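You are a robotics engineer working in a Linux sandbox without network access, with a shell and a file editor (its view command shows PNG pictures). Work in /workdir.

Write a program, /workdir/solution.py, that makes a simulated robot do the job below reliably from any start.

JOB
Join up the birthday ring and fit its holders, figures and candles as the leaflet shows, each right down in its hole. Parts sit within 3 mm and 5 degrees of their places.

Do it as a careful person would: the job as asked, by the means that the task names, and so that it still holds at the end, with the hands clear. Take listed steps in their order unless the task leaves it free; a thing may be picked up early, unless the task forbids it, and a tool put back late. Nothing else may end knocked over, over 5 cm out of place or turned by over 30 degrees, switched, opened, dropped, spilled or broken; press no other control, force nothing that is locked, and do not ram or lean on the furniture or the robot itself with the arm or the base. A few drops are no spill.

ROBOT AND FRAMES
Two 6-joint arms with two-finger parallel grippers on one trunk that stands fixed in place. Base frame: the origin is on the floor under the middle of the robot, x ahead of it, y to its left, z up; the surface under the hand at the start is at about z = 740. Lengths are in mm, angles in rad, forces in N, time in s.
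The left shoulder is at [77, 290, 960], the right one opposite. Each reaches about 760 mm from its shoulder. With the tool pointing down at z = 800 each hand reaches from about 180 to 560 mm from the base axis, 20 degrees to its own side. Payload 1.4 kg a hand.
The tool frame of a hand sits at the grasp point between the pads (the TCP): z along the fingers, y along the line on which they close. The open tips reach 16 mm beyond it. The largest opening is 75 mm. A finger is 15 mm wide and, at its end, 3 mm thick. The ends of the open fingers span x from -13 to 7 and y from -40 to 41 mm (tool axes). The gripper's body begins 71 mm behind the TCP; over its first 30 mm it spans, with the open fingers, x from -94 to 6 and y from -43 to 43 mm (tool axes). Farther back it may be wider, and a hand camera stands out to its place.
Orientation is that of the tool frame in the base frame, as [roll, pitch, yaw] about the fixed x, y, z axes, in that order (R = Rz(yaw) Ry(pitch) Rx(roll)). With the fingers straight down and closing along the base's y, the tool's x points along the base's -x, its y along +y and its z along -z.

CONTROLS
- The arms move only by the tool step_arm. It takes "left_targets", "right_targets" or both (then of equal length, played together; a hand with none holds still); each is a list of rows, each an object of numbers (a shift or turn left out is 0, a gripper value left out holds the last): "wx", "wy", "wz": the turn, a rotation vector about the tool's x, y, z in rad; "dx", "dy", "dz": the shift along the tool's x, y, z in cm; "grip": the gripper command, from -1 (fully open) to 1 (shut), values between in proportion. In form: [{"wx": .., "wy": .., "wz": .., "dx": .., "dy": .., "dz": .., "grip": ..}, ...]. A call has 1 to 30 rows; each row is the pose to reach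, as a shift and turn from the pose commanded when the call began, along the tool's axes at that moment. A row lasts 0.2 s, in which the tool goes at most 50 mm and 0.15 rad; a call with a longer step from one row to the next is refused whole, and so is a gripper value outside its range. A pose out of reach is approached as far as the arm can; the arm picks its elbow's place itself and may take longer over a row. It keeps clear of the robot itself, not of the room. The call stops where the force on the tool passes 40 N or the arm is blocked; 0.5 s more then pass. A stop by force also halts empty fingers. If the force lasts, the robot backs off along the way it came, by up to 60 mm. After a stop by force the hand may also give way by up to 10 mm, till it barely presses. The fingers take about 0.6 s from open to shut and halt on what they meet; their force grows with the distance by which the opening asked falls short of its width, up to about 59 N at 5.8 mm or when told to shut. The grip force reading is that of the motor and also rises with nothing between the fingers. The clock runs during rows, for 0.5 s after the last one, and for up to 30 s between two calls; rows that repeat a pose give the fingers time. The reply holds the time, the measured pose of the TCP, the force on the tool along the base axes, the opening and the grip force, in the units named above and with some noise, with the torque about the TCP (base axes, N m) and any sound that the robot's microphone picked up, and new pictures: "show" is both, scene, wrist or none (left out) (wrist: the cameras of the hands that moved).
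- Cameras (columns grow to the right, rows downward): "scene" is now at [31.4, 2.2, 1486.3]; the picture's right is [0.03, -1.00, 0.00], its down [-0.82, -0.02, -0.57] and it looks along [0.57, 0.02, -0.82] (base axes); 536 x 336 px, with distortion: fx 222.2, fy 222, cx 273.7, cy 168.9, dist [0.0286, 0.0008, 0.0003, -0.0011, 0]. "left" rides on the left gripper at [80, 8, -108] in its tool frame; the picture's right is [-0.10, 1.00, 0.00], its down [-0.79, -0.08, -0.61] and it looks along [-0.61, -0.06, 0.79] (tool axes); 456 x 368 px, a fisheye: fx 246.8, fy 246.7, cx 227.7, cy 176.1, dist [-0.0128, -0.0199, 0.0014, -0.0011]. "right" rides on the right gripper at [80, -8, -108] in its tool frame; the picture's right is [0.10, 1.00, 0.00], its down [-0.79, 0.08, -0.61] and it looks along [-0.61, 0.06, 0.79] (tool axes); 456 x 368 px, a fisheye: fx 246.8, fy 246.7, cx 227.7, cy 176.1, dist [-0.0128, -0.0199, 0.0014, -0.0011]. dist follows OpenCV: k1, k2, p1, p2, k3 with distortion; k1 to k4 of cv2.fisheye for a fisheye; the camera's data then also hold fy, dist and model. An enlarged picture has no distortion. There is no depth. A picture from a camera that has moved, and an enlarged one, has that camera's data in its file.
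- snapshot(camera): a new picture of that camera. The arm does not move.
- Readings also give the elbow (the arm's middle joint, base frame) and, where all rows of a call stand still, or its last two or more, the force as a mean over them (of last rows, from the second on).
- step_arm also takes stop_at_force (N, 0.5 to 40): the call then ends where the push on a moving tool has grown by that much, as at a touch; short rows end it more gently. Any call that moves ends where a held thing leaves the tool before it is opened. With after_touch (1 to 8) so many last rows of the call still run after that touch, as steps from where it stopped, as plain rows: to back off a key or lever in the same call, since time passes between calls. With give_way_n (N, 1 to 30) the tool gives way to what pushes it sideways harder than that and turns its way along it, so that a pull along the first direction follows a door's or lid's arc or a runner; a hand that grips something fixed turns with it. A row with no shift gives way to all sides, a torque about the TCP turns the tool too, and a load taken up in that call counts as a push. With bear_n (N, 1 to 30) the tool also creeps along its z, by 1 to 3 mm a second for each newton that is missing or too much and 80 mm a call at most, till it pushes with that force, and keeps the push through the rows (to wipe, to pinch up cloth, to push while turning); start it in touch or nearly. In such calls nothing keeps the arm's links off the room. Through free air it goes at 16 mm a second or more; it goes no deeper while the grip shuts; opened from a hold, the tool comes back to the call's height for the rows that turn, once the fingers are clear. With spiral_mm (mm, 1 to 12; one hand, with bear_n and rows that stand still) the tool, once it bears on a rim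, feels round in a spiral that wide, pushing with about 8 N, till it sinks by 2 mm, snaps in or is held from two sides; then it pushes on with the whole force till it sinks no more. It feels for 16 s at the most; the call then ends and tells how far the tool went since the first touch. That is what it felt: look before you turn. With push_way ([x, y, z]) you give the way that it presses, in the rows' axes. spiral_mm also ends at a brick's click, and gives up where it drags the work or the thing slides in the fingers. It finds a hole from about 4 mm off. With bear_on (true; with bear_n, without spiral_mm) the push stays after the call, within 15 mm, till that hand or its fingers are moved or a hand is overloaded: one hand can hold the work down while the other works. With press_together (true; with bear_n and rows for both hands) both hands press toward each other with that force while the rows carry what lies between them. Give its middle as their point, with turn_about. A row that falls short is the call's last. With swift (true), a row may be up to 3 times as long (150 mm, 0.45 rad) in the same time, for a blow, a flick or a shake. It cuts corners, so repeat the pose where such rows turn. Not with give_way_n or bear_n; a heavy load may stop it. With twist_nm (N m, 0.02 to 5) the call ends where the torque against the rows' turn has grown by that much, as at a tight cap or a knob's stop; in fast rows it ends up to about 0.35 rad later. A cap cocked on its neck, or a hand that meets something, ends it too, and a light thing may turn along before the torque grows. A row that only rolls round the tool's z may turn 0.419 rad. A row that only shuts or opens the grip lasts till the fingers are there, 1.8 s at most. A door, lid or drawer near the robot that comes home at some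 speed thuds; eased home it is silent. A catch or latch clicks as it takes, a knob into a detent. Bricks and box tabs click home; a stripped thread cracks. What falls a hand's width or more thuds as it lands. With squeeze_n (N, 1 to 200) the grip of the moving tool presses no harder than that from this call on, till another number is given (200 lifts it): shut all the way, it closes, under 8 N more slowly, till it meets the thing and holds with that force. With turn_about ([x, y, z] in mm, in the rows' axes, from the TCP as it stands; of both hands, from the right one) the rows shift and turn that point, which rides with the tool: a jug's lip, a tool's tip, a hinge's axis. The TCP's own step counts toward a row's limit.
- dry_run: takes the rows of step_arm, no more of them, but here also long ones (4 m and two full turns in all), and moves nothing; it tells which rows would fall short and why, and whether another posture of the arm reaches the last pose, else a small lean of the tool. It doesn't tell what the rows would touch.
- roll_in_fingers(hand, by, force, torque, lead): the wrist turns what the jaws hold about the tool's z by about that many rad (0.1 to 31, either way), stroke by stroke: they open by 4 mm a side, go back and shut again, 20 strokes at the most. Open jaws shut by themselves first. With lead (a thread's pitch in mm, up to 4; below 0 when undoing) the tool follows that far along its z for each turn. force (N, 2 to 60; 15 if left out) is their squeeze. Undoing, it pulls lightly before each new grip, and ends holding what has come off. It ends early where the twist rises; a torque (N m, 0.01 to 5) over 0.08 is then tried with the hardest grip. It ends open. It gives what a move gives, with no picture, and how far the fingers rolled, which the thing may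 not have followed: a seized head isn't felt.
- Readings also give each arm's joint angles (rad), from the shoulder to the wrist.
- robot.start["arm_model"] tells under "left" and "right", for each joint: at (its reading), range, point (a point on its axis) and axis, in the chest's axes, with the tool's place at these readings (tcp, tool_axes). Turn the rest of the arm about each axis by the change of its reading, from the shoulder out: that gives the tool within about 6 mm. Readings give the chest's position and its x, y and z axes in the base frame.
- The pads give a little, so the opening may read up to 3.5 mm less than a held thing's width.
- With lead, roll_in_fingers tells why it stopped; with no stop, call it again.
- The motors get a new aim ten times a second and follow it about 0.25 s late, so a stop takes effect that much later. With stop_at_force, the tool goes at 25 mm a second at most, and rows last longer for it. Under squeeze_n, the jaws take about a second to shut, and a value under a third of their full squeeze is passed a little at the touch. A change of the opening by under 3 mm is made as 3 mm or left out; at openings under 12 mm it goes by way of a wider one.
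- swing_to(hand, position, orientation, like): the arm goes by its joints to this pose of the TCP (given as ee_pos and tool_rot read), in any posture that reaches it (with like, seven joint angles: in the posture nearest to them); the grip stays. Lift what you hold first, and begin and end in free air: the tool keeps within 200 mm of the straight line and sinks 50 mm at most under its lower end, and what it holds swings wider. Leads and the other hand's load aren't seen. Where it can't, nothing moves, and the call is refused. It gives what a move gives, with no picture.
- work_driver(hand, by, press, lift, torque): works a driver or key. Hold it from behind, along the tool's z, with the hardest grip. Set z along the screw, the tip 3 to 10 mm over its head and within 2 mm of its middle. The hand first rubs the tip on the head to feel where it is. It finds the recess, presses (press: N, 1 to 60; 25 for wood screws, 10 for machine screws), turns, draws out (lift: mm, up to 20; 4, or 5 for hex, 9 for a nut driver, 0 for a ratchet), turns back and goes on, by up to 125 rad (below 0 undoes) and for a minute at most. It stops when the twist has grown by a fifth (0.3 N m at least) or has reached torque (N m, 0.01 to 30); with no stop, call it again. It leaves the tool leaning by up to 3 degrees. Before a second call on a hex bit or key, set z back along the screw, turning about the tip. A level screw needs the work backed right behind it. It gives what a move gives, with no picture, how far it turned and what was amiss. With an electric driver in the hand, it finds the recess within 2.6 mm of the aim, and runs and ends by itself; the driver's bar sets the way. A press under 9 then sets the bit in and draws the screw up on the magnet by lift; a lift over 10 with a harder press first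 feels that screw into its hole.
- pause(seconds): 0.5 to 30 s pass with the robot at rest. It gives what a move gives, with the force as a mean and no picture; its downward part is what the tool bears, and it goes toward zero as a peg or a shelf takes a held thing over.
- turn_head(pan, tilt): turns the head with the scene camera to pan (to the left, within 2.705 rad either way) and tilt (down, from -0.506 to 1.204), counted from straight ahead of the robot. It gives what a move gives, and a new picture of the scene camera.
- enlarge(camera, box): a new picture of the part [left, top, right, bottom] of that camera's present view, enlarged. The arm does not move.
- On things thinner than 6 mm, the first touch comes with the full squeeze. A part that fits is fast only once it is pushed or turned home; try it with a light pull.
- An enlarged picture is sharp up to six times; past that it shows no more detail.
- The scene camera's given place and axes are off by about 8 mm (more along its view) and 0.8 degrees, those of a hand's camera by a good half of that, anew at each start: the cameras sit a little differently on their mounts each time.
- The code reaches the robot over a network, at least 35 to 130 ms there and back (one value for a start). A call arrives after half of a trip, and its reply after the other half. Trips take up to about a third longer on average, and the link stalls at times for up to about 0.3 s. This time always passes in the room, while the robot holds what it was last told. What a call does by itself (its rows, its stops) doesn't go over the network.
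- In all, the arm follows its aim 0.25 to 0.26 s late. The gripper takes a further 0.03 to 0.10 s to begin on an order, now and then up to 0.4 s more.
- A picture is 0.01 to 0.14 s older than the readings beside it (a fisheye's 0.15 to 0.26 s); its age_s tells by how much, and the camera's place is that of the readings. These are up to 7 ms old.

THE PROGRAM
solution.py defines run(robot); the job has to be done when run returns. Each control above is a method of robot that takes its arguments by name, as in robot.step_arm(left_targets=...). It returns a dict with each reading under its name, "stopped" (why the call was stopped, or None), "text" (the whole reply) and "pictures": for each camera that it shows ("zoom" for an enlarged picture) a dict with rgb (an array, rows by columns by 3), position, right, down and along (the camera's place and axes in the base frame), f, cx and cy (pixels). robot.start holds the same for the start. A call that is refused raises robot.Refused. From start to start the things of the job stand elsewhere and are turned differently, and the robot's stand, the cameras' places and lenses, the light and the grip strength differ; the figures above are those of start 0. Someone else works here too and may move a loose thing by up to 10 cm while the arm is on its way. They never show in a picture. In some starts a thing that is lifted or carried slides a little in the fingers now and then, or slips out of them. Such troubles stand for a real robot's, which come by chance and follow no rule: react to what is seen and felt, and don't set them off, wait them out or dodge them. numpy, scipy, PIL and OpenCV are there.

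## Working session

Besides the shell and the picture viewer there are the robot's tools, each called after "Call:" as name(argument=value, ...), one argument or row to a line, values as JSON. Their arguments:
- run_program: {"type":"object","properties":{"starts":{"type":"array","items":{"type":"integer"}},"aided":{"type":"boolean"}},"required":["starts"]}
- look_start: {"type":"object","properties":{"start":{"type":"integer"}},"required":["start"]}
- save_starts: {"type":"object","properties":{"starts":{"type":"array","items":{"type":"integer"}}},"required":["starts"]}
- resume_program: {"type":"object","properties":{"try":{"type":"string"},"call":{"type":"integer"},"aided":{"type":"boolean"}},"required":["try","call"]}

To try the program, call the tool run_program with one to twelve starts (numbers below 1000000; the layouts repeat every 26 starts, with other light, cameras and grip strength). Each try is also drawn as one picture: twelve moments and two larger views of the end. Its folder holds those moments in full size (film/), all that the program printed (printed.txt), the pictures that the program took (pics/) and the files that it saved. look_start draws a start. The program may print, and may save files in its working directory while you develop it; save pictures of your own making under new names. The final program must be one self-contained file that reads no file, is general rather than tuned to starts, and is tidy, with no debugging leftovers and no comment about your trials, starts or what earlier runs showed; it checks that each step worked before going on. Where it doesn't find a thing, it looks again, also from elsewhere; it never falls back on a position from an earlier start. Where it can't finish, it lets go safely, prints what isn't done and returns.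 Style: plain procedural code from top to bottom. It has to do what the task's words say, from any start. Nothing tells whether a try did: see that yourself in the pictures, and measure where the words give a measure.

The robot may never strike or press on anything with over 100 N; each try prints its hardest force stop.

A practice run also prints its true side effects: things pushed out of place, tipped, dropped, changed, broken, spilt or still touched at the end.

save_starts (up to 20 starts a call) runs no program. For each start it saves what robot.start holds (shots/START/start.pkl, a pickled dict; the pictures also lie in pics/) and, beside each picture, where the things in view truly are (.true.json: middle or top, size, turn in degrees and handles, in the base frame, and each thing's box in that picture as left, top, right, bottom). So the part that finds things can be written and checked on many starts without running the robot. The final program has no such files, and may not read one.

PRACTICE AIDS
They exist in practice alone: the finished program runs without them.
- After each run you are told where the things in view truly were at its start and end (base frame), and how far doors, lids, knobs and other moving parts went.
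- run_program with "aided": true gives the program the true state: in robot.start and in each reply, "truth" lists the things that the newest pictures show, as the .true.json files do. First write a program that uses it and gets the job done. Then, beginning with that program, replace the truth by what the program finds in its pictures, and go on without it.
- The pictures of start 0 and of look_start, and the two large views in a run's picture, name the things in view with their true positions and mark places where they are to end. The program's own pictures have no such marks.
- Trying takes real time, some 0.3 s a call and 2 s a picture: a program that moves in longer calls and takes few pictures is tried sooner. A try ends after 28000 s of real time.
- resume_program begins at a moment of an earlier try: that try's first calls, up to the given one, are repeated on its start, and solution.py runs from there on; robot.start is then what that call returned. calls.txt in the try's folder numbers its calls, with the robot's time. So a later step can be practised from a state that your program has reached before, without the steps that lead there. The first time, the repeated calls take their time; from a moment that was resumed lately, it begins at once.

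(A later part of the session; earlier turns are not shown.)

```bash
cd /workdir; cat src/p4*.py
```

```text
# ---------------------------------------------------------------- planning
# A hold is a dict: "grip" (the tool's pose in the part's frame), "width" (what the fingers close on),
# "opening" (before and after) and "cost". Lower costs are better; what can't be done costs inf.

# For each turned part: height of the grip, how far the fingertips go past it, width there, cost.
GRIP_PLACES = {"holder": [(22.5, 5.2, 18.4, 0), (5, 4, 15.2, 6)],
               "toadstool": [(39.5, 9, 39, 0)],
               "fir": [(36.4, 6.5, 29.4, 0), (52, 6.5, 21.4, 1.5)],
               "pear": [(24.7, 8, 37.4, 0)],
               "candle": [(58, 14, 12, 0), (40, 12, 12, 1.5)]}
# How much wider the fingers open, and at what cost. Over a holder they stay inside its flange's rim.
GRIP_ROOMS = {"holder": [(9, 0)]}
CAMERA_PLACE = (80, 0, -108)


def make_holds(kind):
    if kind in PIECES:
        places = [(turn("z", angle) @ shift(RING_RADIUS, 0, 12) @ turn("z", way), 7, 47, (angle / 30) ** 2)
                  for angle in range(-45, 46, 15) for way in (-90, 90)]
        tilts = range(-30, 46, 5)
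    else:
        places = [(shift(0, 0, height), *rest) for height, *rest in GRIP_PLACES[kind]]
        tilts = [*range(-65, 66, 5), *range(-180, -70, 15), *range(75, 180, 15)]
    holds = []
    for place, depth, width, cost in places:
        for tilt in tilts:
            slant = np.radians(np.clip(np.degrees(np.arcsin(np.sin(np.radians(tilt)))), -45, 45))
            pad = 3.5 * np.sin(slant), 0, 15.7 - (depth - 5 * abs(np.sin(slant))) / np.cos(slant)
            grip = place @ pointing(0, tilt) @ inverse(shift(*pad))
            if distance(kind, np.eye(4), apply(grip, finger_skin(width))).min() > -1:
                holds += [{"grip": grip, "width": width, "opening": min(width + room, 75), "cost": cost + tight}
                          for room, tight in GRIP_ROOMS.get(kind, [(24, 0), (14, 1.5)])
                          if distance(kind, np.eye(4), apply(grip, np.vstack([finger_skin(width + room), BODY_SKIN]))).min() > 1.5]
    return holds


HOLDS = {kind: make_holds(kind) for kind in (*PIECES, *PROFILES)}


def spun(pose, side):
    """A turned part's pose, spun about its axis so that its y is nearest to side."""
    x = unit(np.cross(side, pose[:3, 2]))
    return frame(np.c_[x, np.cross(pose[:3, 2], x), pose[:3, 2]], pose[:3, 3])


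def stances(kind, pose):
    """The poses that mean the same for this part and let the fingers close level."""
    if kind in PIECES:
        return pose[None]
    if 15 < lean(pose) < 165:
        return np.array([spun(pose, np.cross((0, 0, way), pose[:3, 2])) for way in (-1, 1)])
    return np.array([spun(pose, turn("z", heading)[:3, 1]) for heading in range(0, 360, 12)])


def strain(hand, tools):
    """The cost of tool poses for the joints and the camera's angle of view, and for being like one that failed."""
    fit = state[hand]["fit"]
    cost = 0
    for height, weight in ((0, 1.0), (35, 0.3)):
        angles = joint_angles(hand, shift(*-fit[10:]) @ raised(tools, height)) - bending(hand, (0, 35, 100, 25, 0, 0), fit)
        room = np.minimum(angles - JOINT_LIMITS[0], JOINT_LIMITS[1] - angles).min(-1)
        cost = cost + weight * np.where(room > 2.5, (np.maximum(18 - room, 0) / 9) ** 2, np.inf)
    tilt = np.degrees(np.arctan2(-tools[..., 2, 0], -tools[..., 2, 2]))
    cost = cost + ((tilt - 8) / 28) ** 2 + (angles[..., 4] / 50) ** 2 + (angles[..., 5] / 110) ** 2
    for failed in state["failed tools"]:
        cost = cost + 3 * (np.abs((tools - failed) / (0.25, 0.25, 0.25, 50)).max((-1, -2)) < 1)
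    return np.where(np.abs(tilt) < 70, cost, np.inf)


def room_gap(points):
    """Distance of points from the table, the board, the leaflet and the bench on the right."""
    local = on_board(points)[0]
    depth, length = state["board size"] / 2
    low, high = state["leaflet"]
    leaflet = np.maximum(0.87 * (depth + 20 - local[:, 0]) + 0.5 * local[:, 2],
                         np.maximum(low - local[:, 1], local[:, 1] - high))
    bench = np.maximum(local[:, 1] + length + 205, local[:, 2] - 230)
    return np.min([ground_gap(points), leaflet, bench], axis=0)


def clearance(tool, opening, things):
    """The gripper's distance from all else; its body counts as 5 mm larger than it is."""
    fingers = finger_skin(opening)
    points = apply(tool, np.vstack([fingers, BODY_SKIN]))
    extra = np.clip(-np.r_[fingers[:, 2], BODY_SKIN[:, 2]] / 12, 0, 5)
    gap = (room_gap(points) - extra).min()
    return gap if gap < 0 else min(gap, (thing_gap(points, things) - extra).min())


def crowding(kind, pose, tool, opening, others):
    """The cost of what stands near the gripper, or between its camera and the part."""
    gap = clearance(tool, opening, others)
    if gap > 1.5:
        gap = min(gap, clearance(raised(tool, 20), opening, others))
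    if gap <= 1.5:
        return np.inf
    spots = apply(pose, SHAPES[kind]["skin"][::len(SHAPES[kind]["skin"]) // 12])
    seen = unhidden(spots + (0, 0, 12), apply(raised(tool, 15), CAMERA_PLACE), others).mean()
    return (max(8 - gap, 0) / 3.5) ** 2 + 8 * (1 - seen) ** 2


def best_tool(hand, kind, poses, hold, others, limit=np.inf):
    """The cheapest way to have the part in that hold at one of the poses. Gives cost, tool pose, part pose."""
    tools = poses @ hold["grip"]
    costs = strain(hand, tools)
    best = limit, None, None
    for i in np.argsort(costs):
        if costs[i] >= best[0] - 0.2:
            break
        cost = costs[i] + crowding(kind, poses[i], tools[i], hold["opening"], others)
        if cost < best[0]:
            best = cost, tools[i], poses[i]
    return best if best[1] is not None else (np.inf, None, None)


def others_than(*things):
    return [other for other in state["things"] if not any(other is thing for thing in things)]


def plan_move(thing, goals, others, limit=np.inf):
    """The cheapest hand and hold that take a thing to one of the goals, or None."""
    kind, holds = thing["kind"], HOLDS[thing["kind"]]
    grips = np.array([hold["grip"] for hold in holds])
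    starts, ends = stances(kind, thing["pose"]), np.vstack([stances(kind, goal) for goal in goals])
    options = []
    for hand in SIDES:
        pick, put = (strain(hand, poses[:, None] @ grips).min(0) for poses in (starts, ends))
        extra = 0.5 * (hand != state["busy hand"])
        options += [(pick[i] + put[i] + hold["cost"] + extra, put[i], hold["cost"] + extra, hand, hold)
                    for i, hold in enumerate(holds)]
    plan = None
    for hope, least_put, extra, hand, hold in sorted(options, key=lambda option: option[0]):
        if hope >= limit - 0.3:
            break
        pick, tool, _ = best_tool(hand, kind, starts, hold, others, limit - extra - least_put)
        if tool is not None:
            put, _, goal = best_tool(hand, kind, ends, hold, others, limit - extra - pick)
            if goal is not None:
                limit = pick + put + extra
                plan = {"cost": limit, "thing": thing, "hand": hand, "hold": hold, "tool": tool, "goal": goal}
    return plan


def ring_room(pose):
    """Points that cover the ring whose blue piece has that pose."""
    return apply(pose, np.vstack([np.c_[arc((0, 0), radius, 0, 355, 72), np.full(72, 8)] for radius in (66, 90, 113)]))


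def ring_fits(pose, things, margin):
    points = ring_room(pose)
    return on_board(points)[1].max() < 8 - margin and thing_gap(points, things).min() > 3 + margin


def blue_goals(blue):
    """Poses for the blue piece that leave room for the ring, nearest to the board's free middle first."""
    small = [thing for thing in others_than(blue) if thing["kind"] not in PIECES]
    racks = [thing for thing in small if thing["kind"] in RACKS]
    yaw = bearing(state["board"][:3, 0])
    grid = sorted(((x, y) for x in range(-30, 31, 15) for y in range(-100, 201, 15)), key=lambda at: np.hypot(at[0] + 15, at[1]))
    for things in (small, racks):
        poses = [shift(*apply(state["board"], (x, y, 0))) @ turn("z", yaw + angle) for x, y in grid for angle in (0, -30, 30)]
        poses = [pose for pose in poses if ring_fits(pose, things, 20) and not in_the_way("blue", pose, others_than(blue))]
        if poses:
            return poses[:9]
    return []


def in_the_way(kind, goal, things):
    """Those of the things that are loose and lie where a part is to go."""
    return [thing for thing in things if thing["kind"] not in RACKS and thing is not state["held"]
            and distance(kind, goal, skin_of(thing)).min() < 6 and not is_done(thing)]


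def resting_places(thing, tilts):
    """Free places on the board outside the ring; for each a list of poses in which the thing can lie there."""
    kind, others = thing["kind"], others_than(thing)
    depth, length = state["board size"] / 2
    points = apply(state["board"], [(x, y, 8) for x in np.arange(30 - depth, depth - 29, 20)
                                    for y in np.arange(30 - length, length - 29, 20)])
    ring = np.vstack([ring_room(blue["pose"]) for blue in of_kind("blue", others)] + [np.zeros((1, 3))])
    ring_gap = np.linalg.norm(points[:, None] - ring, axis=2).min(1)
    free = np.min([thing_gap(points, others), ring_gap, 10 - on_board(points)[1]], axis=0)
    wish = (380, 440) if kind in PIECES else (340, 20)
    costs = np.linalg.norm(points[:, :2] - wish, axis=1) / 100 + np.maximum(45 - free, 0) / 6
    places, taken = [], []
    for point in points[np.argsort(costs)]:
        if len(places) < 6 and all(np.linalg.norm(point - other) > 45 for other in taken):
            poses = [resting_pose(kind, (*point[:2], BOARD_Z), tilt, yaw) for tilt in tilts
                     for yaw in ([0] if kind in PROFILES and tilt % 180 == 0 else range(0, 360, 30))]
            poses = [pose for pose in poses if on_board(middle(kind, pose))[1] < -SHAPES[kind]["reach"] / 2
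                     and thing_gap(apply(pose, SHAPES[kind]["skin"]), others).min() > 15
                     and distance(kind, pose, ring).min() > 15]
            if poses:
                taken.append(point)
                places.append(poses)
    return places


def plan_detour(thing, goals):
    """A move to a resting place from which the thing reaches a goal, or at least lies more upright."""
    kind, others = thing["kind"], others_than(thing)
    tilts = RESTING_TILTS.get(kind, [0])
    for tilt in tilts:
        plans = []
        for poses in resting_places(thing, [tilt]):
            for pose in poses:
                first = plan_move(thing, [pose], others)
                second = first and (plan_move({"kind": kind, "pose": pose}, goals, others) if goals else {"cost": 0})
                if second or (first and tilt < lean(thing["pose"]) - 20):
                    plans.append(dict(first, cost=first["cost"] + (second["cost"] if second else 50), rest=True))
            if any(plan["cost"] < 12 for plan in plans):
                break
        if plans:
            return min(plans, key=lambda plan: plan["cost"])
    return None


def chord_error(orange, blue):
    """How much too long the gap is that the pink piece has to span."""
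    knob, socket = (apply(turn("z", end), (RING_RADIUS, 10.45, 0)) for end in (60, -60))
    return np.linalg.norm(apply(orange, knob) - apply(blue, socket)) - np.linalg.norm(knob - socket)


def is_done(thing):
    """Whether a part is where the leaflet wants it."""
    kind, pose = thing["kind"], thing["pose"]
    if thing is state["held"] or kind in RACKS or thing.get("amiss"):
        return False
    if kind == "blue":
        racks = [rack for rack in state["things"] if rack["kind"] in RACKS]
        return lies_flat(kind, pose) and (any(map(is_seated, of_kind("orange"))) or ring_fits(pose, racks, 0))
    if kind not in PIECES:
        return is_seated(thing)
    if not is_seated(thing) or not is_done(of_kind("blue")[0]):
        return False
    blue = of_kind("blue")[0]["pose"]
    joint = joint_errors(pose, seats(kind)[0], (-60,) if kind == "orange" else (60,))
    closed = kind == "pink" or abs(chord_error(pose, blue)) < 1.8 or any(is_done(pink) for pink in of_kind("pink"))
    return np.linalg.norm(joint) < 5 and closed


def open_seats(kind):
    """The empty seats for a kind, those that are hardest to reach first."""
    filled = [thing["pose"] for thing in of_kind(kind) if is_done(thing)]
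    empty = [seat for seat in seats(kind) if not any(sits_at(kind, pose, seat) for pose in filled)]
    return sorted(empty, key=lambda seat: -np.linalg.norm(seat[:2, 3] - (60, -150)))


def missing_steps():
    """The kinds that are not all in place, in the leaflet's order."""
    return [kind for kind in (*PIECES, "holder", *FIGURE_OF.values(), "candle")
            if sum(is_done(thing) for thing in of_kind(kind)) < COUNTS[kind]]


def plan_step(kind):
    """The next move that brings a part of this kind to its place, or None."""
    loose = [thing for thing in of_kind(kind) if not is_done(thing)]
    if not loose:
        return None
    targets = [blue_goals(loose[0])] if kind == "blue" else [[seat] for seat in open_seats(kind)]
    for goals in filter(None, targets):
        obstacles = in_the_way(kind, goals[0], state["things"])
        strangers = [other for other in obstacles if other["kind"] != kind]
        if strangers:
            return plan_detour(strangers[0], [])
        plan, choice = None, obstacles or loose
        for thing in choice:
            plan = plan_move(thing, goals, others_than(thing), plan["cost"] if plan else np.inf) or plan
        if plan is None or plan["cost"] > 20:
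            detours = [plan_detour(thing, goals) for thing in choice]
            plan = min(filter(None, [plan, *detours]), key=lambda plan: plan["cost"], default=None)
        if plan:
            return plan
    return None
```

```bash
cd /workdir; cat src/p5*.py
```

```text
# ---------------------------------------------------------------- moving
# A step that goes wrong raises RuntimeError; the main loop then takes stock and goes on from there.

PARKING = {"left": (88, -3, 93, 80, 0, 0), "right": (-42, -3, 93, 80, 0, 0)}
# A tremble of about the joints' dead band, in degrees, lets them settle free of their friction.
TREMBLE = np.array([0.2, 0.5, -0.4, 0.4, 0.3, 0.3])


def call(name, **arguments):
    reply = getattr(state["robot"], name)(**arguments)
    if "left_ee_pos" in reply:
        state["reply"] = reply
    return reply


def commanded(hand):
    """The joint readings that the present command aims at."""
    return joint_angles(hand, state[hand]["command"]) + state[hand]["lag"]


def play(hand, path):
    """Takes the arm through a list of joint angles, one row each."""
    arm = state[hand]
    for first in range(0, len(path), 30):
        poses = [joint_frames(hand, angles)[-1] for angles in path[first:first + 30]]
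        steps = [between(np.eye(4), inverse(arm["command"]) @ pose) * (1, 1, 1, 0.1, 0.1, 0.1) for pose in poses]
        rows = [dict(zip(("wx", "wy", "wz", "dx", "dy", "dz"), step.tolist())) for step in steps]
        stopped = call("step_arm", **{hand + "_targets": rows})["stopped"]
        arm["command"] = read_tool(hand) if stopped else poses[-1]
        if stopped:
            raise RuntimeError(f"the {hand} arm was stopped: {stopped}")


def gap_between(hand, a, b):
    """The turn (degrees) and the shift of the tool between two sets of joint angles."""
    step = between(joint_frames(hand, a)[-1], joint_frames(hand, b)[-1])
    return np.degrees(np.linalg.norm(step[:3])), np.linalg.norm(step[3:])


def settle(hand, path, gain):
    """Plays a path, trembles at its end, and learns by gain how far the arm rests from its command."""
    arm = state[hand]
    sizes = np.r_[np.full(len(path) - 1, 1.6), np.linspace(1.7, 0.4, 10), 0]
    rows = np.vstack([path, [path[-1]] * 10]) - arm["lag"]
    play(hand, rows + np.outer(sizes * (-1) ** np.arange(len(rows)), TREMBLE))
    arm["lag"] = arm["lag"] + gain * (joint_angles(hand, read_tool(hand)) - path[-1])


def ease(hand, tool, pace=6.0, gain=0.3):
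    """A short, exact move, at pace mm a row. The gain is 0 where it may end in touch."""
    start, end = commanded(hand), angles_for(hand, tool)
    angle, length = gap_between(hand, start, end)
    settle(hand, np.linspace(start, end, int(max(length / pace, angle / 2)) + 2)[1:], gain)


def smooth_leg(hand, marks):
    """Rows along a line of joint angles that start and end gently."""
    gaps = np.array([gap_between(hand, a, b) for a, b in zip(marks, marks[1:])])
    times = np.r_[0, np.cumsum((gaps / (5.2, 36)).max(1) + 1e-6)]
    count = int(times[-1] + 2.5)
    speeds = np.minimum(1, np.minimum(np.arange(count) + 0.5, count - np.arange(count) - 0.5) / 1.5)
    moments = np.cumsum(speeds) / speeds.sum() * times[-1]
    return list(np.array([np.interp(moments, times, joint) for joint in np.transpose(marks)]).T)


def free_passage(hand, angles):
    """Whether the gripper and what it holds are well clear of all else at these angles."""
    tool, held = tool_at(hand, angles), state["held"] if hand == state["busy hand"] else None
    others = others_than(held)
    if held is not None:
        skin = apply(tool @ held["in hand"], SHAPES[held["kind"]]["skin"])
        if min(room_gap(skin).min(), thing_gap(skin, others).min()) < 14:
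            return False
    return clearance(tool, opening_of(hand), others) > 14


def column(hand, tool, top):
    """Joint angles from a tool pose straight up to the height top."""
    rise = max(top - tool[2, 3], 0)
    return [angles_for(hand, raised(tool, height)) for height in np.linspace(0, rise, int(rise / 20) + 2)]


def travel(hand, tool):
    """Up, across as low as is safe, and down to a tool pose in free air."""
    arm = state[hand]
    arm["drift"] = np.eye(4)
    start = tool_at(hand, commanded(hand))
    for top in np.arange(min(start[2, 3], tool[2, 3]), 1060, 15):
        up, down = column(hand, start, top), column(hand, tool, top)[::-1]
        angle, length = gap_between(hand, up[-1], down[0])
        across = np.linspace(up[-1], down[0], int(max(length / 14, angle / 5, np.ptp([up[-1], down[0]], axis=0).max() / 6)) + 2)
        if all(free_passage(hand, angles) for angles in across[np.argsort(np.arange(len(across)) % 4)]):
            break
    path = [row for leg in (up, across, down) if np.ptp(leg, axis=0).max() > 0.05 for row in smooth_leg(hand, leg)]
    play(hand, [angles - arm["lag"] for angles in path])
    settle(hand, [down[-1]], 0.8 if state["held"] is not None else 0.5)


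def park(hand):
    """Lifts the hand and takes it out of the head camera's view and of the other arm's way."""
    arm, pose = state[hand], joint_frames(hand, PARKING[hand])[-1]
    arm["drift"] = np.eye(4)
    if np.linalg.norm(read_tool(hand)[:3, 3] - pose[:3, 3]) < 30:
        return
    start = tool_at(hand, commanded(hand))
    if start[2, 3] < 940:
        play(hand, smooth_leg(hand, column(hand, start, 990)))
    marks = np.linspace(commanded(hand), PARKING[hand], 20)
    play(hand, smooth_leg(hand, marks))
    call("swing_to", hand=hand, position=pose[:3, 3].tolist(),
         orientation=Rotation.from_matrix(pose[:3, :3]).as_euler("xyz").tolist())
    arm["command"], arm["lag"] = pose, np.zeros(6)


def open_to(hand, opening):
    if abs(opening_of(hand) - opening) > 3:
        call("step_arm", **{hand + "_targets": [{"grip": float(np.clip(1 - opening / 37.5, -1, 1))}]})


# ---------------------------------------------------------------- looking

HEAD_AIM = {"pan": 0.3, "tilt": 1.0}
WORK_AREA = (150, -420), (720, 820)
# The outer edge of a finger on the camera's side, as (y from the pad, z).
FINGER_EDGE = np.array([(0, 15.7), (2.2, 15.7), (3.2, 14.5), (7.6, -11), (20.4, -42)])


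def as_view(picture):
    axes = Rotation.from_matrix(np.transpose([picture["right"], picture["down"], picture["along"]]))
    return {"image": cv2.GaussianBlur(np.asarray(picture["rgb"], np.float32), (0, 0), 0.7), "f": picture["f"],
            "centre": np.array([picture["cx"], picture["cy"]]), "pose": frame(axes.as_matrix(), picture["position"])}


def enlarged(camera, low, high):
    return as_view(call("enlarge", camera=camera, box=np.r_[low, high].astype(int).tolist())["pictures"]["zoom"])


def head_view():
    """A sharp picture of the work area, joined from enlarged ones."""
    whole = as_view(call("turn_head", **HEAD_AIM)["pictures"]["scene"])
    (near, right), (far, left) = WORK_AREA
    pixels = project(whole, [(x, y, BOARD_Z) for x in np.linspace(near, far, 20) for y in np.linspace(right, left, 40)])
    size = np.array(whole["image"].shape[1::-1])
    pixels = np.clip(pixels, 1, size - 2)
    tile = np.array([116, 73])
    views = [enlarged("scene", pixels.min(0), pixels.max(0))]
    for top in np.arange(pixels[:, 1].min(), pixels[:, 1].max() - 20, tile[1] - 6):
        band = pixels[(pixels[:, 1] > top + 8) & (pixels[:, 1] < top + tile[1] - 8), 0]
        count = int(np.ceil((np.ptp(band) - 20) / (tile[0] - 6)))
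        for centre in (band.min() + band.max()) / 2 + (np.arange(count) - (count - 1) / 2) * (tile[0] - 6):
            low = np.clip((centre - tile[0] / 2, top), 0, size - tile)
            views.append(enlarged("scene", low, low + tile))
    return mosaic(views)


def survey():
    """Parks the arms and maps all things anew with the head camera."""
    for hand in sorted(SIDES, key=lambda hand: hand != state["busy hand"]):
        park(hand)
    view = head_view()
    expected = state["things"]
    if opening_of(state["busy hand"]) < 5:
        expected, state["held"] = others_than(state["held"]), None
    if state["held"] is not None:
        state["held"]["pose"] = true_tool(state["busy hand"]) @ state["held"]["in hand"]
    if "head" not in state:
        if not find_board(view):
            raise RuntimeError("the board is not in sight")
        best = [(kind, *result) for kind in PIECES for result in search(view, kind, [0], [])[:1]]
        expected = [sighted(view, kind, pose) for kind, score, pose in best if score > 0.75]
        state["head"] = head_correction(view, expected)
        find_board(dict(view, pose=state["head"] @ view["pose"]))
        for piece in expected:
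            piece["pose"] = shifted_to_level(state["head"] @ view["pose"], state["head"] @ piece["pose"])
    view["pose"] = state["head"] @ view["pose"]
    state["things"] = take_stock(view, expected)


def shifted_to_level(camera, pose):
    eye, point = camera[:3, 3], apply(pose, (74, 0, 0))
    return shift(*(eye - point) * (BOARD_Z - point[2]) / (eye[2] - point[2])) @ pose


def hand_view(hand, points=None):
    """A picture of the hand's camera, enlarged to the points, or else a wide one."""
    arm = state[hand]
    lens = arm["lens"]
    low, high = lens["centre"] - 150, lens["centre"] + 150
    if points is not None:
        local = apply(inverse(true_tool(hand) @ arm["mount"]), points)
        radius = np.hypot(local[:, 0], local[:, 1]) + 1e-6
        offsets = lens["f"] * local[:, :2] * (np.arctan2(radius, local[:, 2]) / radius)[:, None]
        offsets = offsets[np.linalg.norm(offsets, axis=1) < 205]
        if len(offsets):
            centre = lens["centre"] + (offsets.min(0) + offsets.max(0)) / 2
            half = np.maximum(np.ptp(offsets, axis=0) / 2 + 8, 38)
            low, high = centre - half, centre + half
    view = enlarged(hand, np.maximum(low, 0), np.minimum(high, lens["image"].shape[1::-1]))
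    view["angles"] = joint_angles(hand, view["pose"] @ inverse(arm["given mount"]))
    aim_view(hand, view)
    return view


def aim_view(hand, view):
    tool = tool_at(hand, view["angles"])
    view["pose"], view["gripper"] = tool @ state[hand]["mount"], (tool, opening_of(hand))


def fit_mount(hand, view):
    """Finds from the open fingers in a view where the camera truly sits on the gripper."""
    arm = state[hand]
    line, way = along_loop(FINGER_EDGE, 0.7)
    count = int(np.linalg.norm(np.diff(FINGER_EDGE, axis=0), axis=1).sum() / 0.7)
    line, way = line[:count] + (opening_of(hand) / 2, 0), way[:count]
    to_camera = inverse(arm["given mount"])
    points = apply(to_camera, np.vstack([np.c_[np.full(count, 6.5), line * (side, 1)] for side in (-1, 1)]))
    ways = np.vstack([np.c_[np.zeros(count), way * (side, 1)] for side in (-1, 1)]) @ to_camera[:3, :3].T
    plain = dict(view, pose=np.eye(4))
    fits = []
    for _, offset in best_shifts(plain, *edge_pixels(plain, np.eye(4), points, ways), view["f"] / 10, 4):
        start = shift(*offset * points[:, 2].mean() / view["f"], 0)
        fits.append(fit_edges(plain, start, points, ways, np.eye(4), spread(0.5, 0.5, 5, 5), (10, 8, 6, 4, 3, 2, 2)))
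    pose, _, found = max(fits, key=lambda fit: fit[2])
    if found > arm["mount found"]:
        arm["mount"], arm["mount found"] = arm["given mount"] @ inverse(pose), found
        aim_view(hand, view)


def locate(hand, view, thing, reach=8.0):
    """Measures a thing in a hand's view, and shares the surprise between its pose and the arm's errors.

    The thing stays on the level on which it rests, and the parts that are already joined move as one.
    """
    arm, kind, pose = state[hand], thing["kind"], thing["pose"]
    fitted = fitted_tool(hand, view["angles"], arm["fit"])
    slopes = np.transpose([between(pose, fitted_tool(hand, view["angles"], arm["fit"] + step) @ inverse(fitted) @ pose)
                           for step in 0.01 * np.eye(len(USUAL_FIT))]) / 0.01
    arm_error = slopes @ arm["fit error"] @ slopes.T + JOINT_PLAY
    error = arm_error + thing["error"]
    reach += min(2.5 * np.sqrt(np.diag(error)[3:].max()), 65)
    seen, information, match = measure(view, kind, pose, 4 * error, others_than(thing), reach)
    if match < GOOD_MATCH + 0.15 * (reach > 30):
        return False
    miss = between(seen, pose)
    weight = information @ np.linalg.inv(np.eye(6) + error @ information)
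    trust = min(1.0, (15 / max(miss @ weight @ miss, 1e-9)) ** 2)
    found = nudge(seen, trust * arm_error @ weight @ miss)
    level = LEVELS[np.abs(LEVELS - lowest(kind, pose)).argmin()]
    found = laid_flat(kind, found) if lies_flat(kind, pose) else raised(found, level - lowest(kind, found))
    change = found @ inverse(pose)
    for joined in [other for other in state["things"] if is_done(other)] if is_done(thing) else [thing]:
        joined["pose"] = change @ joined["pose"]
    tool = thing["pose"] @ inverse(seen) @ view["gripper"][0]
    if np.allclose(arm["drift"], np.eye(4)):
        gain = trust * arm["fit error"] @ slopes.T @ weight
        arm["fit"] = arm["fit"] + gain @ miss
        arm["fit error"] = arm["fit error"] - gain @ slopes @ arm["fit error"]
    arm["drift"] = tool @ inverse(fitted_tool(hand, view["angles"], arm["fit"]))
    aim_view(hand, view)
    return True


def relocate(view, thing, error, reach):
    """Measures a thing in a view whose pose is taken as true."""
    pose, _, found = measure(view, thing["kind"], thing["pose"], error, others_than(thing), reach)
    if found >= GOOD_MATCH:
        thing["pose"] = pose
    return found >= GOOD_MATCH


def lookout(hand, point, swerve=0.0, tilts=range(-20, 41, 10)):
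    """A tool pose high above the things, from which the camera sees the point; None if there is none."""
    heading = bearing(point - shoulder(hand)) + swerve
    tools = np.array([shift(*point) @ pointing(heading, tilt) @ shift(90, 0, -110) for tilt in tilts])
    tools[:, 2, 3] = np.maximum(tools[:, 2, 3], 900)
    costs = strain(hand, tools)
    return tools[costs.argmin()] if np.isfinite(costs.min()) else None


def calibrate(hand):
    """Learns the arm's errors from a few wide views of things that the head camera has placed."""
    arm = state[hand]
    arm.update({"fit": USUAL_FIT, "fit error": np.diag(FIT_SPREAD ** 2)})
    open_to(hand, 75)
    sightings = 0
    unique = [thing for kind in (*FIGURE_OF.values(), *PIECES) for thing in of_kind(kind)]
    figures = [thing for thing in unique if thing["kind"] in PROFILES] or unique
    centre = np.median([middle(thing["kind"], thing["pose"]) for thing in figures], axis=0)
    spots = [(centre, 0), (apply(state["board"], (0, 0, 20)), 25 * SIDES[hand]), (centre - (110, 0, 20), -25 * SIDES[hand])]
    for tool in (lookout(hand, point, swerve) for point, swerve in spots[::(-1) ** len(state["failed tools"])]):
        if tool is not None:
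            travel(hand, tool)
            view = hand_view(hand)
            fit_mount(hand, view)
            for thing in unique + of_kind("holder") + of_kind("candle")[::2]:
                known = sightings >= 2 or COUNTS[thing["kind"]] == 1
                if known and in_picture(view, project(view, middle(thing["kind"], thing["pose"])), 25):
                    arm["drift"] = np.eye(4)
                    aim_view(hand, view)
                    sightings += locate(hand, view, thing, 4)
    if sightings < 5 or arm["mount found"] < GOOD_MATCH:
        raise RuntimeError(f"the {hand} hand's camera could not be calibrated")
    arm["ready"] = True
```

```bash
cd /workdir; cat src/p6*.py
```

```text
# ---------------------------------------------------------------- picking and placing

# Where a part is aimed, beside its hole, after each time that it has come down on the rim.
RETRY_SHIFTS = [(0, 0), (0, 0), (-0.9, 0), (0.9, 0), (0, 0.9), (0, -0.9), (-1.6, 0), (1.6, 0)]
# The program gives up after so many rounds without one more part in place.
PATIENCE = 10


def take_turn(hand):
    """Gives the table to one arm."""
    if hand != state["busy hand"]:
        park(state["busy hand"])
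        state["busy hand"] = hand
    if not state[hand]["ready"]:
        calibrate(hand)


def surround(things, margin):
    """Points that span the things, and a margin around them."""
    skin = np.vstack([skin_of(thing)[::3] for thing in things])
    return np.vstack([skin + margin * way for way in (*np.eye(3)[:2], *-np.eye(3)[:2])])


def tool_for(kind, pose, grip, near):
    """The tool pose that has a part at that pose in that grip, turned like the tool pose near."""
    return (spun(pose, (near @ inverse(grip))[:3, 1]) if kind in PROFILES else pose) @ grip


def headroom(thing, tool):
    """How far the tool has to rise till its fingertips are above the thing."""
    return max(skin_of(thing)[:, 2].max() - tool[2, 3] + 16, 10) + 12


def seek(hand, point, kind):
    """Looks from above for a part near the point that is not on the map. Tells whether one was found."""
    tool = lookout(hand, point)
    if tool is None:
        return False
    take_turn(hand)
    travel(hand, tool)
    open_to(hand, 75)
    for _, pose in search(hand_view(hand), kind, RESTING_TILTS.get(kind, [0]), state["things"]):
        if is_new(kind, pose, state["things"]):
            state["things"].append({"kind": kind, "pose": pose, "error": spread(4, 4, 4, 2)})
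            return True
    return False


def pick(plan):
    """Takes a part and lifts it. If it lies otherwise than was planned for, only the map is mended."""
    hand, thing, hold, tool = plan["hand"], plan["thing"], plan["hold"], plan["tool"]
    kind = thing["kind"]
    open_to(hand, hold["opening"])
    travel(hand, raised(tool, headroom(thing, tool)))
    for attempt in range(5):
        if not locate(hand, hand_view(hand, surround([thing], 8 if attempt else 16)), thing, 4 if attempt else 8):
            state["things"] = others_than(thing)
            state["failed tools"].append(tool)
            if not seek(hand, middle(kind, thing["pose"]), kind):
                raise RuntimeError(f"the {kind} is not where it was")
            return
        planned, tool = tool, tool_for(kind, thing["pose"], hold["grip"], tool)
        if np.linalg.norm(tool[:3, 3] - planned[:3, 3]) > 10 or clearance(tool, hold["opening"], others_than(thing)) < 0:
            state["failed tools"].append(planned)
            return
        if np.linalg.norm(true_tool(hand)[:3, 3] - tool[:3, 3]) < 0.9 + 0.25 * attempt:
            break
        ease(hand, tool, 10)
    in_hand = inverse(true_tool(hand)) @ thing["pose"]
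    call("step_arm", squeeze_n=40 if kind in PIECES else 18, **{hand + "_targets": [{"grip": 1}]})
    if not -4.5 < opening_of(hand) - hold["width"] < 3:
        open_to(hand, hold["opening"])
        raise RuntimeError(f"the fingers did not close well on the {kind}")
    thing.update({"in hand": spun(in_hand, (0, 1, 0)) if kind in PROFILES else in_hand, "hold": hold,
                  "taken at": tool})
    state["held"] = thing
    ease(hand, raised(tool, 24), 5, 0.7)
    check_grip(hand)


def check_grip(hand):
    if opening_of(hand) < 5:
        kind, state["held"] = state["held"]["kind"], None
        raise RuntimeError(f"the {kind} slipped out of the fingers")


def see_held(hand, view):
    """Measures how the held part sits in the fingers, if it shows there."""
    thing, tool = state["held"], view["gripper"][0]
    check_grip(hand)
    for error, reach in ((spread(4, 4, 3, 3), 6), (spread(15, 15, 8, 8), 18)):
        thing["pose"] = tool @ thing["in hand"]
        if relocate(view, thing, error, reach):
            thing["in hand"] = inverse(tool) @ thing["pose"]
            return True
    return False


def hosts_of(kind, goal):
    """The things that take a part at its goal: ring pieces, and for a candle then its holder."""
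    if kind in PIECES:
        return [piece for name in PIECES[:PIECES.index(kind)] for piece in of_kind(name)]
    groups = [[piece for name in PIECES for piece in of_kind(name)]] + [of_kind("holder")] * (kind == "candle")
    return [min(group, key=lambda host: np.linalg.norm(middle(host["kind"], host["pose"]) - goal[:3, 3])) for group in groups]


def exact_goal(kind, goal):
    """The seat nearest to goal; for the last piece, the pose that suits both of its joints."""
    seat = min(seats(kind), key=lambda seat: np.linalg.norm(seat[:3, 3] - goal[:3, 3]), default=None)
    if seat is None or np.linalg.norm(seat[:3, 3] - goal[:3, 3]) > 25:
        raise RuntimeError(f"the place for the {kind} has moved")
    if kind == "pink":
        socket, knob = (apply(turn("z", end), (RING_RADIUS, 10.45, 0)) for end in (-60, 60))
        ends = np.array([apply(of_kind("orange")[0]["pose"], knob), apply(seat, knob)])
        seat = seat @ turn("z", bearing(seat[:3, :3].T @ (ends[1] - ends[0])) - bearing(knob - socket))
        seat = shift(*ends.mean(0) - apply(seat, (socket + knob) / 2)) @ seat
    return seat


def look_at_work(hand, thing, goal, hosts):
    """Measures the things that take a part, and gives a view of the part itself."""
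    around = apply(goal, np.c_[arc((0, 0), 48, 0, 330, 12), np.full(12, 5)]) if hosts else goal[None, :3, 3]
    view = hand_view(hand, np.vstack([surround([thing], 6), around]) if thing["kind"] in PROFILES else skin_of(thing))
    for host in hosts:
        close = view if thing["kind"] in PROFILES else hand_view(hand, skin_of(host))
        if host is hosts[0]:
            found = locate(hand, close, host, 5)
        else:
            found = relocate(close, host, spread(0.3, 1, 1.5, 0.4) if host["kind"] in PIECES else spread(1, 1, 1.2, 0.3), 4)
        if not found:
            raise RuntimeError(f"the {host['kind']} is not where it was")
    aim_view(hand, view)
    return view


def offset_from(kind, pose, goal):
    """How far a part's pegs or joints lie beside their goal, and above it."""
    if kind in PIECES:
        errors = joint_errors(pose, goal) @ goal[:3, :3]
        return np.linalg.norm(errors[:, :2], axis=1).max(), errors[:, 2].max()
    error = apply(inverse(goal), pose[:3, 3])
    return np.hypot(error[0], error[1]), error[2]


def held_tool(hand, goal):
    """The tool pose that brings the held part to goal."""
    thing = state["held"]
    tool = tool_for(thing["kind"], goal, inverse(thing["in hand"]), true_tool(hand))
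    reached = tool_at(hand, angles_for(hand, tool))
    if np.linalg.norm(between(tool, reached) * (60, 60, 60, 1, 1, 1)) > 1.5 or clearance(tool, opening_of(hand), others_than(thing)) < -3:
        raise RuntimeError(f"the {thing['kind']} can't be brought there as it is held")
    return tool


def insert(hand, goal):
    """Steers the held part over its seat by sight and lowers it, till it is right down."""
    thing = state["held"]
    kind = thing["kind"]
    hosts, depth = hosts_of(kind, goal), PEG_LENGTH.get(kind, RING_HEIGHT)
    aim, blocks, hovers, presses = None, 0, 0, 0
    aside = np.eye(4)
    while blocks < len(RETRY_SHIFTS) and hovers < 8 and presses < 5:
        thing["pose"] = true_tool(hand) @ thing["in hand"]
        if not see_held(hand, look_at_work(hand, thing, goal, hosts)):
            raise RuntimeError(f"the {kind} does not show in the fingers")
        goal = exact_goal(kind, goal)
        beside, above = offset_from(kind, thing["pose"], aside @ goal)
        if above < depth - 2.5:
            down = above < 1 or (above < 2.5 and aim is not None and aim < 0)
            if down and (kind != "orange" or abs(chord_error(thing["pose"], hosts[0]["pose"])) < 0.4 + 0.15 * presses):
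                return goal
            aim, presses, aside = -1.5 - 1.5 * presses * (not down), presses + 1, np.eye(4)
        elif aim is not None and aim < depth:
            aim, blocks, hovers = depth + 3, blocks + 1, 0
            aside = shift(*RETRY_SHIFTS[blocks % len(RETRY_SHIFTS)], 0)
        elif aim is not None and beside < 0.5 + 0.2 * hovers:
            aim = depth - 6
        else:
            aim, hovers = depth + 3, hovers + 1
        ease(hand, held_tool(hand, aside @ goal @ shift(0, 0, aim)), *((3, 0) if aim < depth else (6, 0.3)))
    raise RuntimeError(f"the {kind} did not go into its place")


def set_down(hand, goal):
    """Lowers the held part until the board bears it."""
    thing = state["held"]
    thing["pose"] = true_tool(hand) @ thing["in hand"]
    see_held(hand, hand_view(hand, surround([thing], 8)))
    ease(hand, held_tool(hand, raised(goal, 5)), 5)
    lower_to_touch(hand)


def lower_to_touch(hand):
    """Lowers the hand in small steps till it no longer follows."""
    thing, tool = state["held"], true_tool(hand)
    for _ in range(12):
        skin = apply(tool @ thing["in hand"], SHAPES[thing["kind"]]["skin"])
        tool = raised(tool, -max(min(ground_gap(skin).min(), thing_gap(skin, others_than(thing)).min()) + 1, 3))
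        ease(hand, tool, 5, 0)
        if true_tool(hand)[2, 3] > tool[2, 3] + 3:
            return


def let_go(hand):
    """Takes the load off, opens the fingers and lifts them clear."""
    thing = state["held"]
    tool = true_tool(hand)
    thing["pose"] = tool @ thing["in hand"]
    state[hand]["lag"] = np.zeros(6)
    play(hand, [angles_for(hand, tool)])
    open_to(hand, thing["hold"]["opening"])
    state["held"] = None
    ease(hand, raised(tool, headroom(thing, tool)), 8)


def place(plan):
    hand, thing, goal = plan["hand"], plan["thing"], plan["goal"]
    kind = thing["kind"]
    resting = kind == "blue" or plan.get("rest")
    tool = tool_for(kind, goal, inverse(thing["in hand"]), goal @ plan["hold"]["grip"])
    travel(hand, raised(tool, 16 + (0 if resting else PEG_LENGTH.get(kind, RING_HEIGHT))))
    if resting:
        set_down(hand, goal)
    else:
        goal = insert(hand, goal)
    let_go(hand)
    view = look_at_work(hand, thing, goal, [] if resting else hosts_of(kind, goal))
    if not relocate(view, thing, spread(3, 3, 2, 2), 6):
        raise RuntimeError(f"the {kind} did not stay where it was put")
    amiss = not resting and offset_from(kind, thing["pose"], exact_goal(kind, goal))[1] > 2.8
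    thing.update(sighted(view, kind, thing["pose"]), tries=0, amiss=amiss)
    state["failed tools"] = [] if is_done(thing) else state["failed tools"] + [true_tool(hand)] * (not resting)


def put_back(hand):
    """Lowers the held part where it was taken from."""
    travel(hand, raised(state["held"]["taken at"], 24))
    lower_to_touch(hand)
    let_go(hand)


def plan_held(due):
    """Where the part in the fingers goes next: to its seat if its kind is due, else to a resting place."""
    hand, thing = state["busy hand"], state["held"]
    kind, others = thing["kind"], others_than(thing)
    hold = dict(thing["hold"], grip=inverse(thing["in hand"]))
    targets = []
    if kind == due and thing.get("tries", 0) < 2:
        targets = [(goals, False) for goals in ([blue_goals(thing)] if kind == "blue" else [[seat] for seat in open_seats(kind)])
                   if goals and not in_the_way(kind, goals[0], state["things"])]
    targets += [(poses, True) for tilt in RESTING_TILTS.get(kind, [0]) for poses in resting_places(thing, [tilt])]
    thing["tries"] = thing.get("tries", 0) + 1
    for goals, rest in targets:
        goal = best_tool(hand, kind, np.vstack([stances(kind, goal) for goal in goals]), hold, others)[2]
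        if goal is not None:
            return {"thing": thing, "hand": hand, "hold": hold, "goal": goal, "rest": rest}
    return None


def look_around(kind):
    """Seeks a part with the hands' cameras, over the board and beside it. Tells whether one was found."""
    length = state["board size"][1] / 2
    points = apply(state["board"], [(x, y, 0) for y in np.linspace(-length - 80, length, 6) for x in (-90, 60)])
    return any(seek("left" if point[1] > -80 else "right", point, kind) for point in points)


def work():
    """Moves parts, in the leaflet's order, as long as there is one that can be moved."""
    failures = len(state["failed tools"])
    for _ in range(40):
        missing = missing_steps()
        if not missing or len(state["failed tools"]) > failures + 2:
            return
        plan = plan_step(missing[0]) if state["held"] is None else plan_held(missing[0])
        if plan is not None:
            take_turn(plan["hand"])
            if state["held"] is None:
                pick(plan)
            if state["held"] is not None:
                place(plan)
        elif state["held"] is not None:
            put_back(state["busy hand"])
            return
        elif len(of_kind(missing[0])) == COUNTS[missing[0]]:
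            raise RuntimeError(f"there is no way to move the {missing[0]}")
        elif not look_around(missing[0]):
            raise RuntimeError(f"a {missing[0]} can't be found")


def withdraw():
    """Leaves nothing in the fingers, and the hands clear."""
    hand = state["busy hand"]
    for _ in range(3):
        try:
            if state["held"] is not None:
                put_back(hand)
            park(hand)
            return
        except (RuntimeError, state["robot"].Refused) as trouble:
            print(f"While withdrawing: {trouble}")


def set_up(robot):
    state.clear()
    state.update({"robot": robot, "reply": robot.start, "things": [], "held": None, "busy hand": "left",
                  "failed tools": []})
    for hand in SIDES:
        lens = as_view(call("snapshot", camera=hand)["pictures"][hand])
        mount = inverse(read_tool(hand)) @ lens["pose"]
        state[hand] = {"fit": USUAL_FIT, "drift": np.eye(4), "lag": np.zeros(6), "command": read_tool(hand),
                       "lens": lens, "given mount": mount, "mount": mount, "mount found": 0.0, "ready": False}


def run(robot):
    set_up(robot)
    most_done, vain_rounds = 0, 0
    while vain_rounds < PATIENCE:
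        try:
            survey()
            if not missing_steps():
                break
            work()
        except (RuntimeError, robot.Refused) as trouble:
            print(f"Taking stock again: {trouble}")
            state["failed tools"].append(true_tool(state["busy hand"]))
        done = sum(is_done(thing) for thing in state["things"])
        most_done, vain_rounds = max(done, most_done), 0 if done > most_done else vain_rounds + 1
    withdraw()
    missing = missing_steps()
    print("Not done: " + ", ".join(missing) if missing else "The ring is complete.")
```

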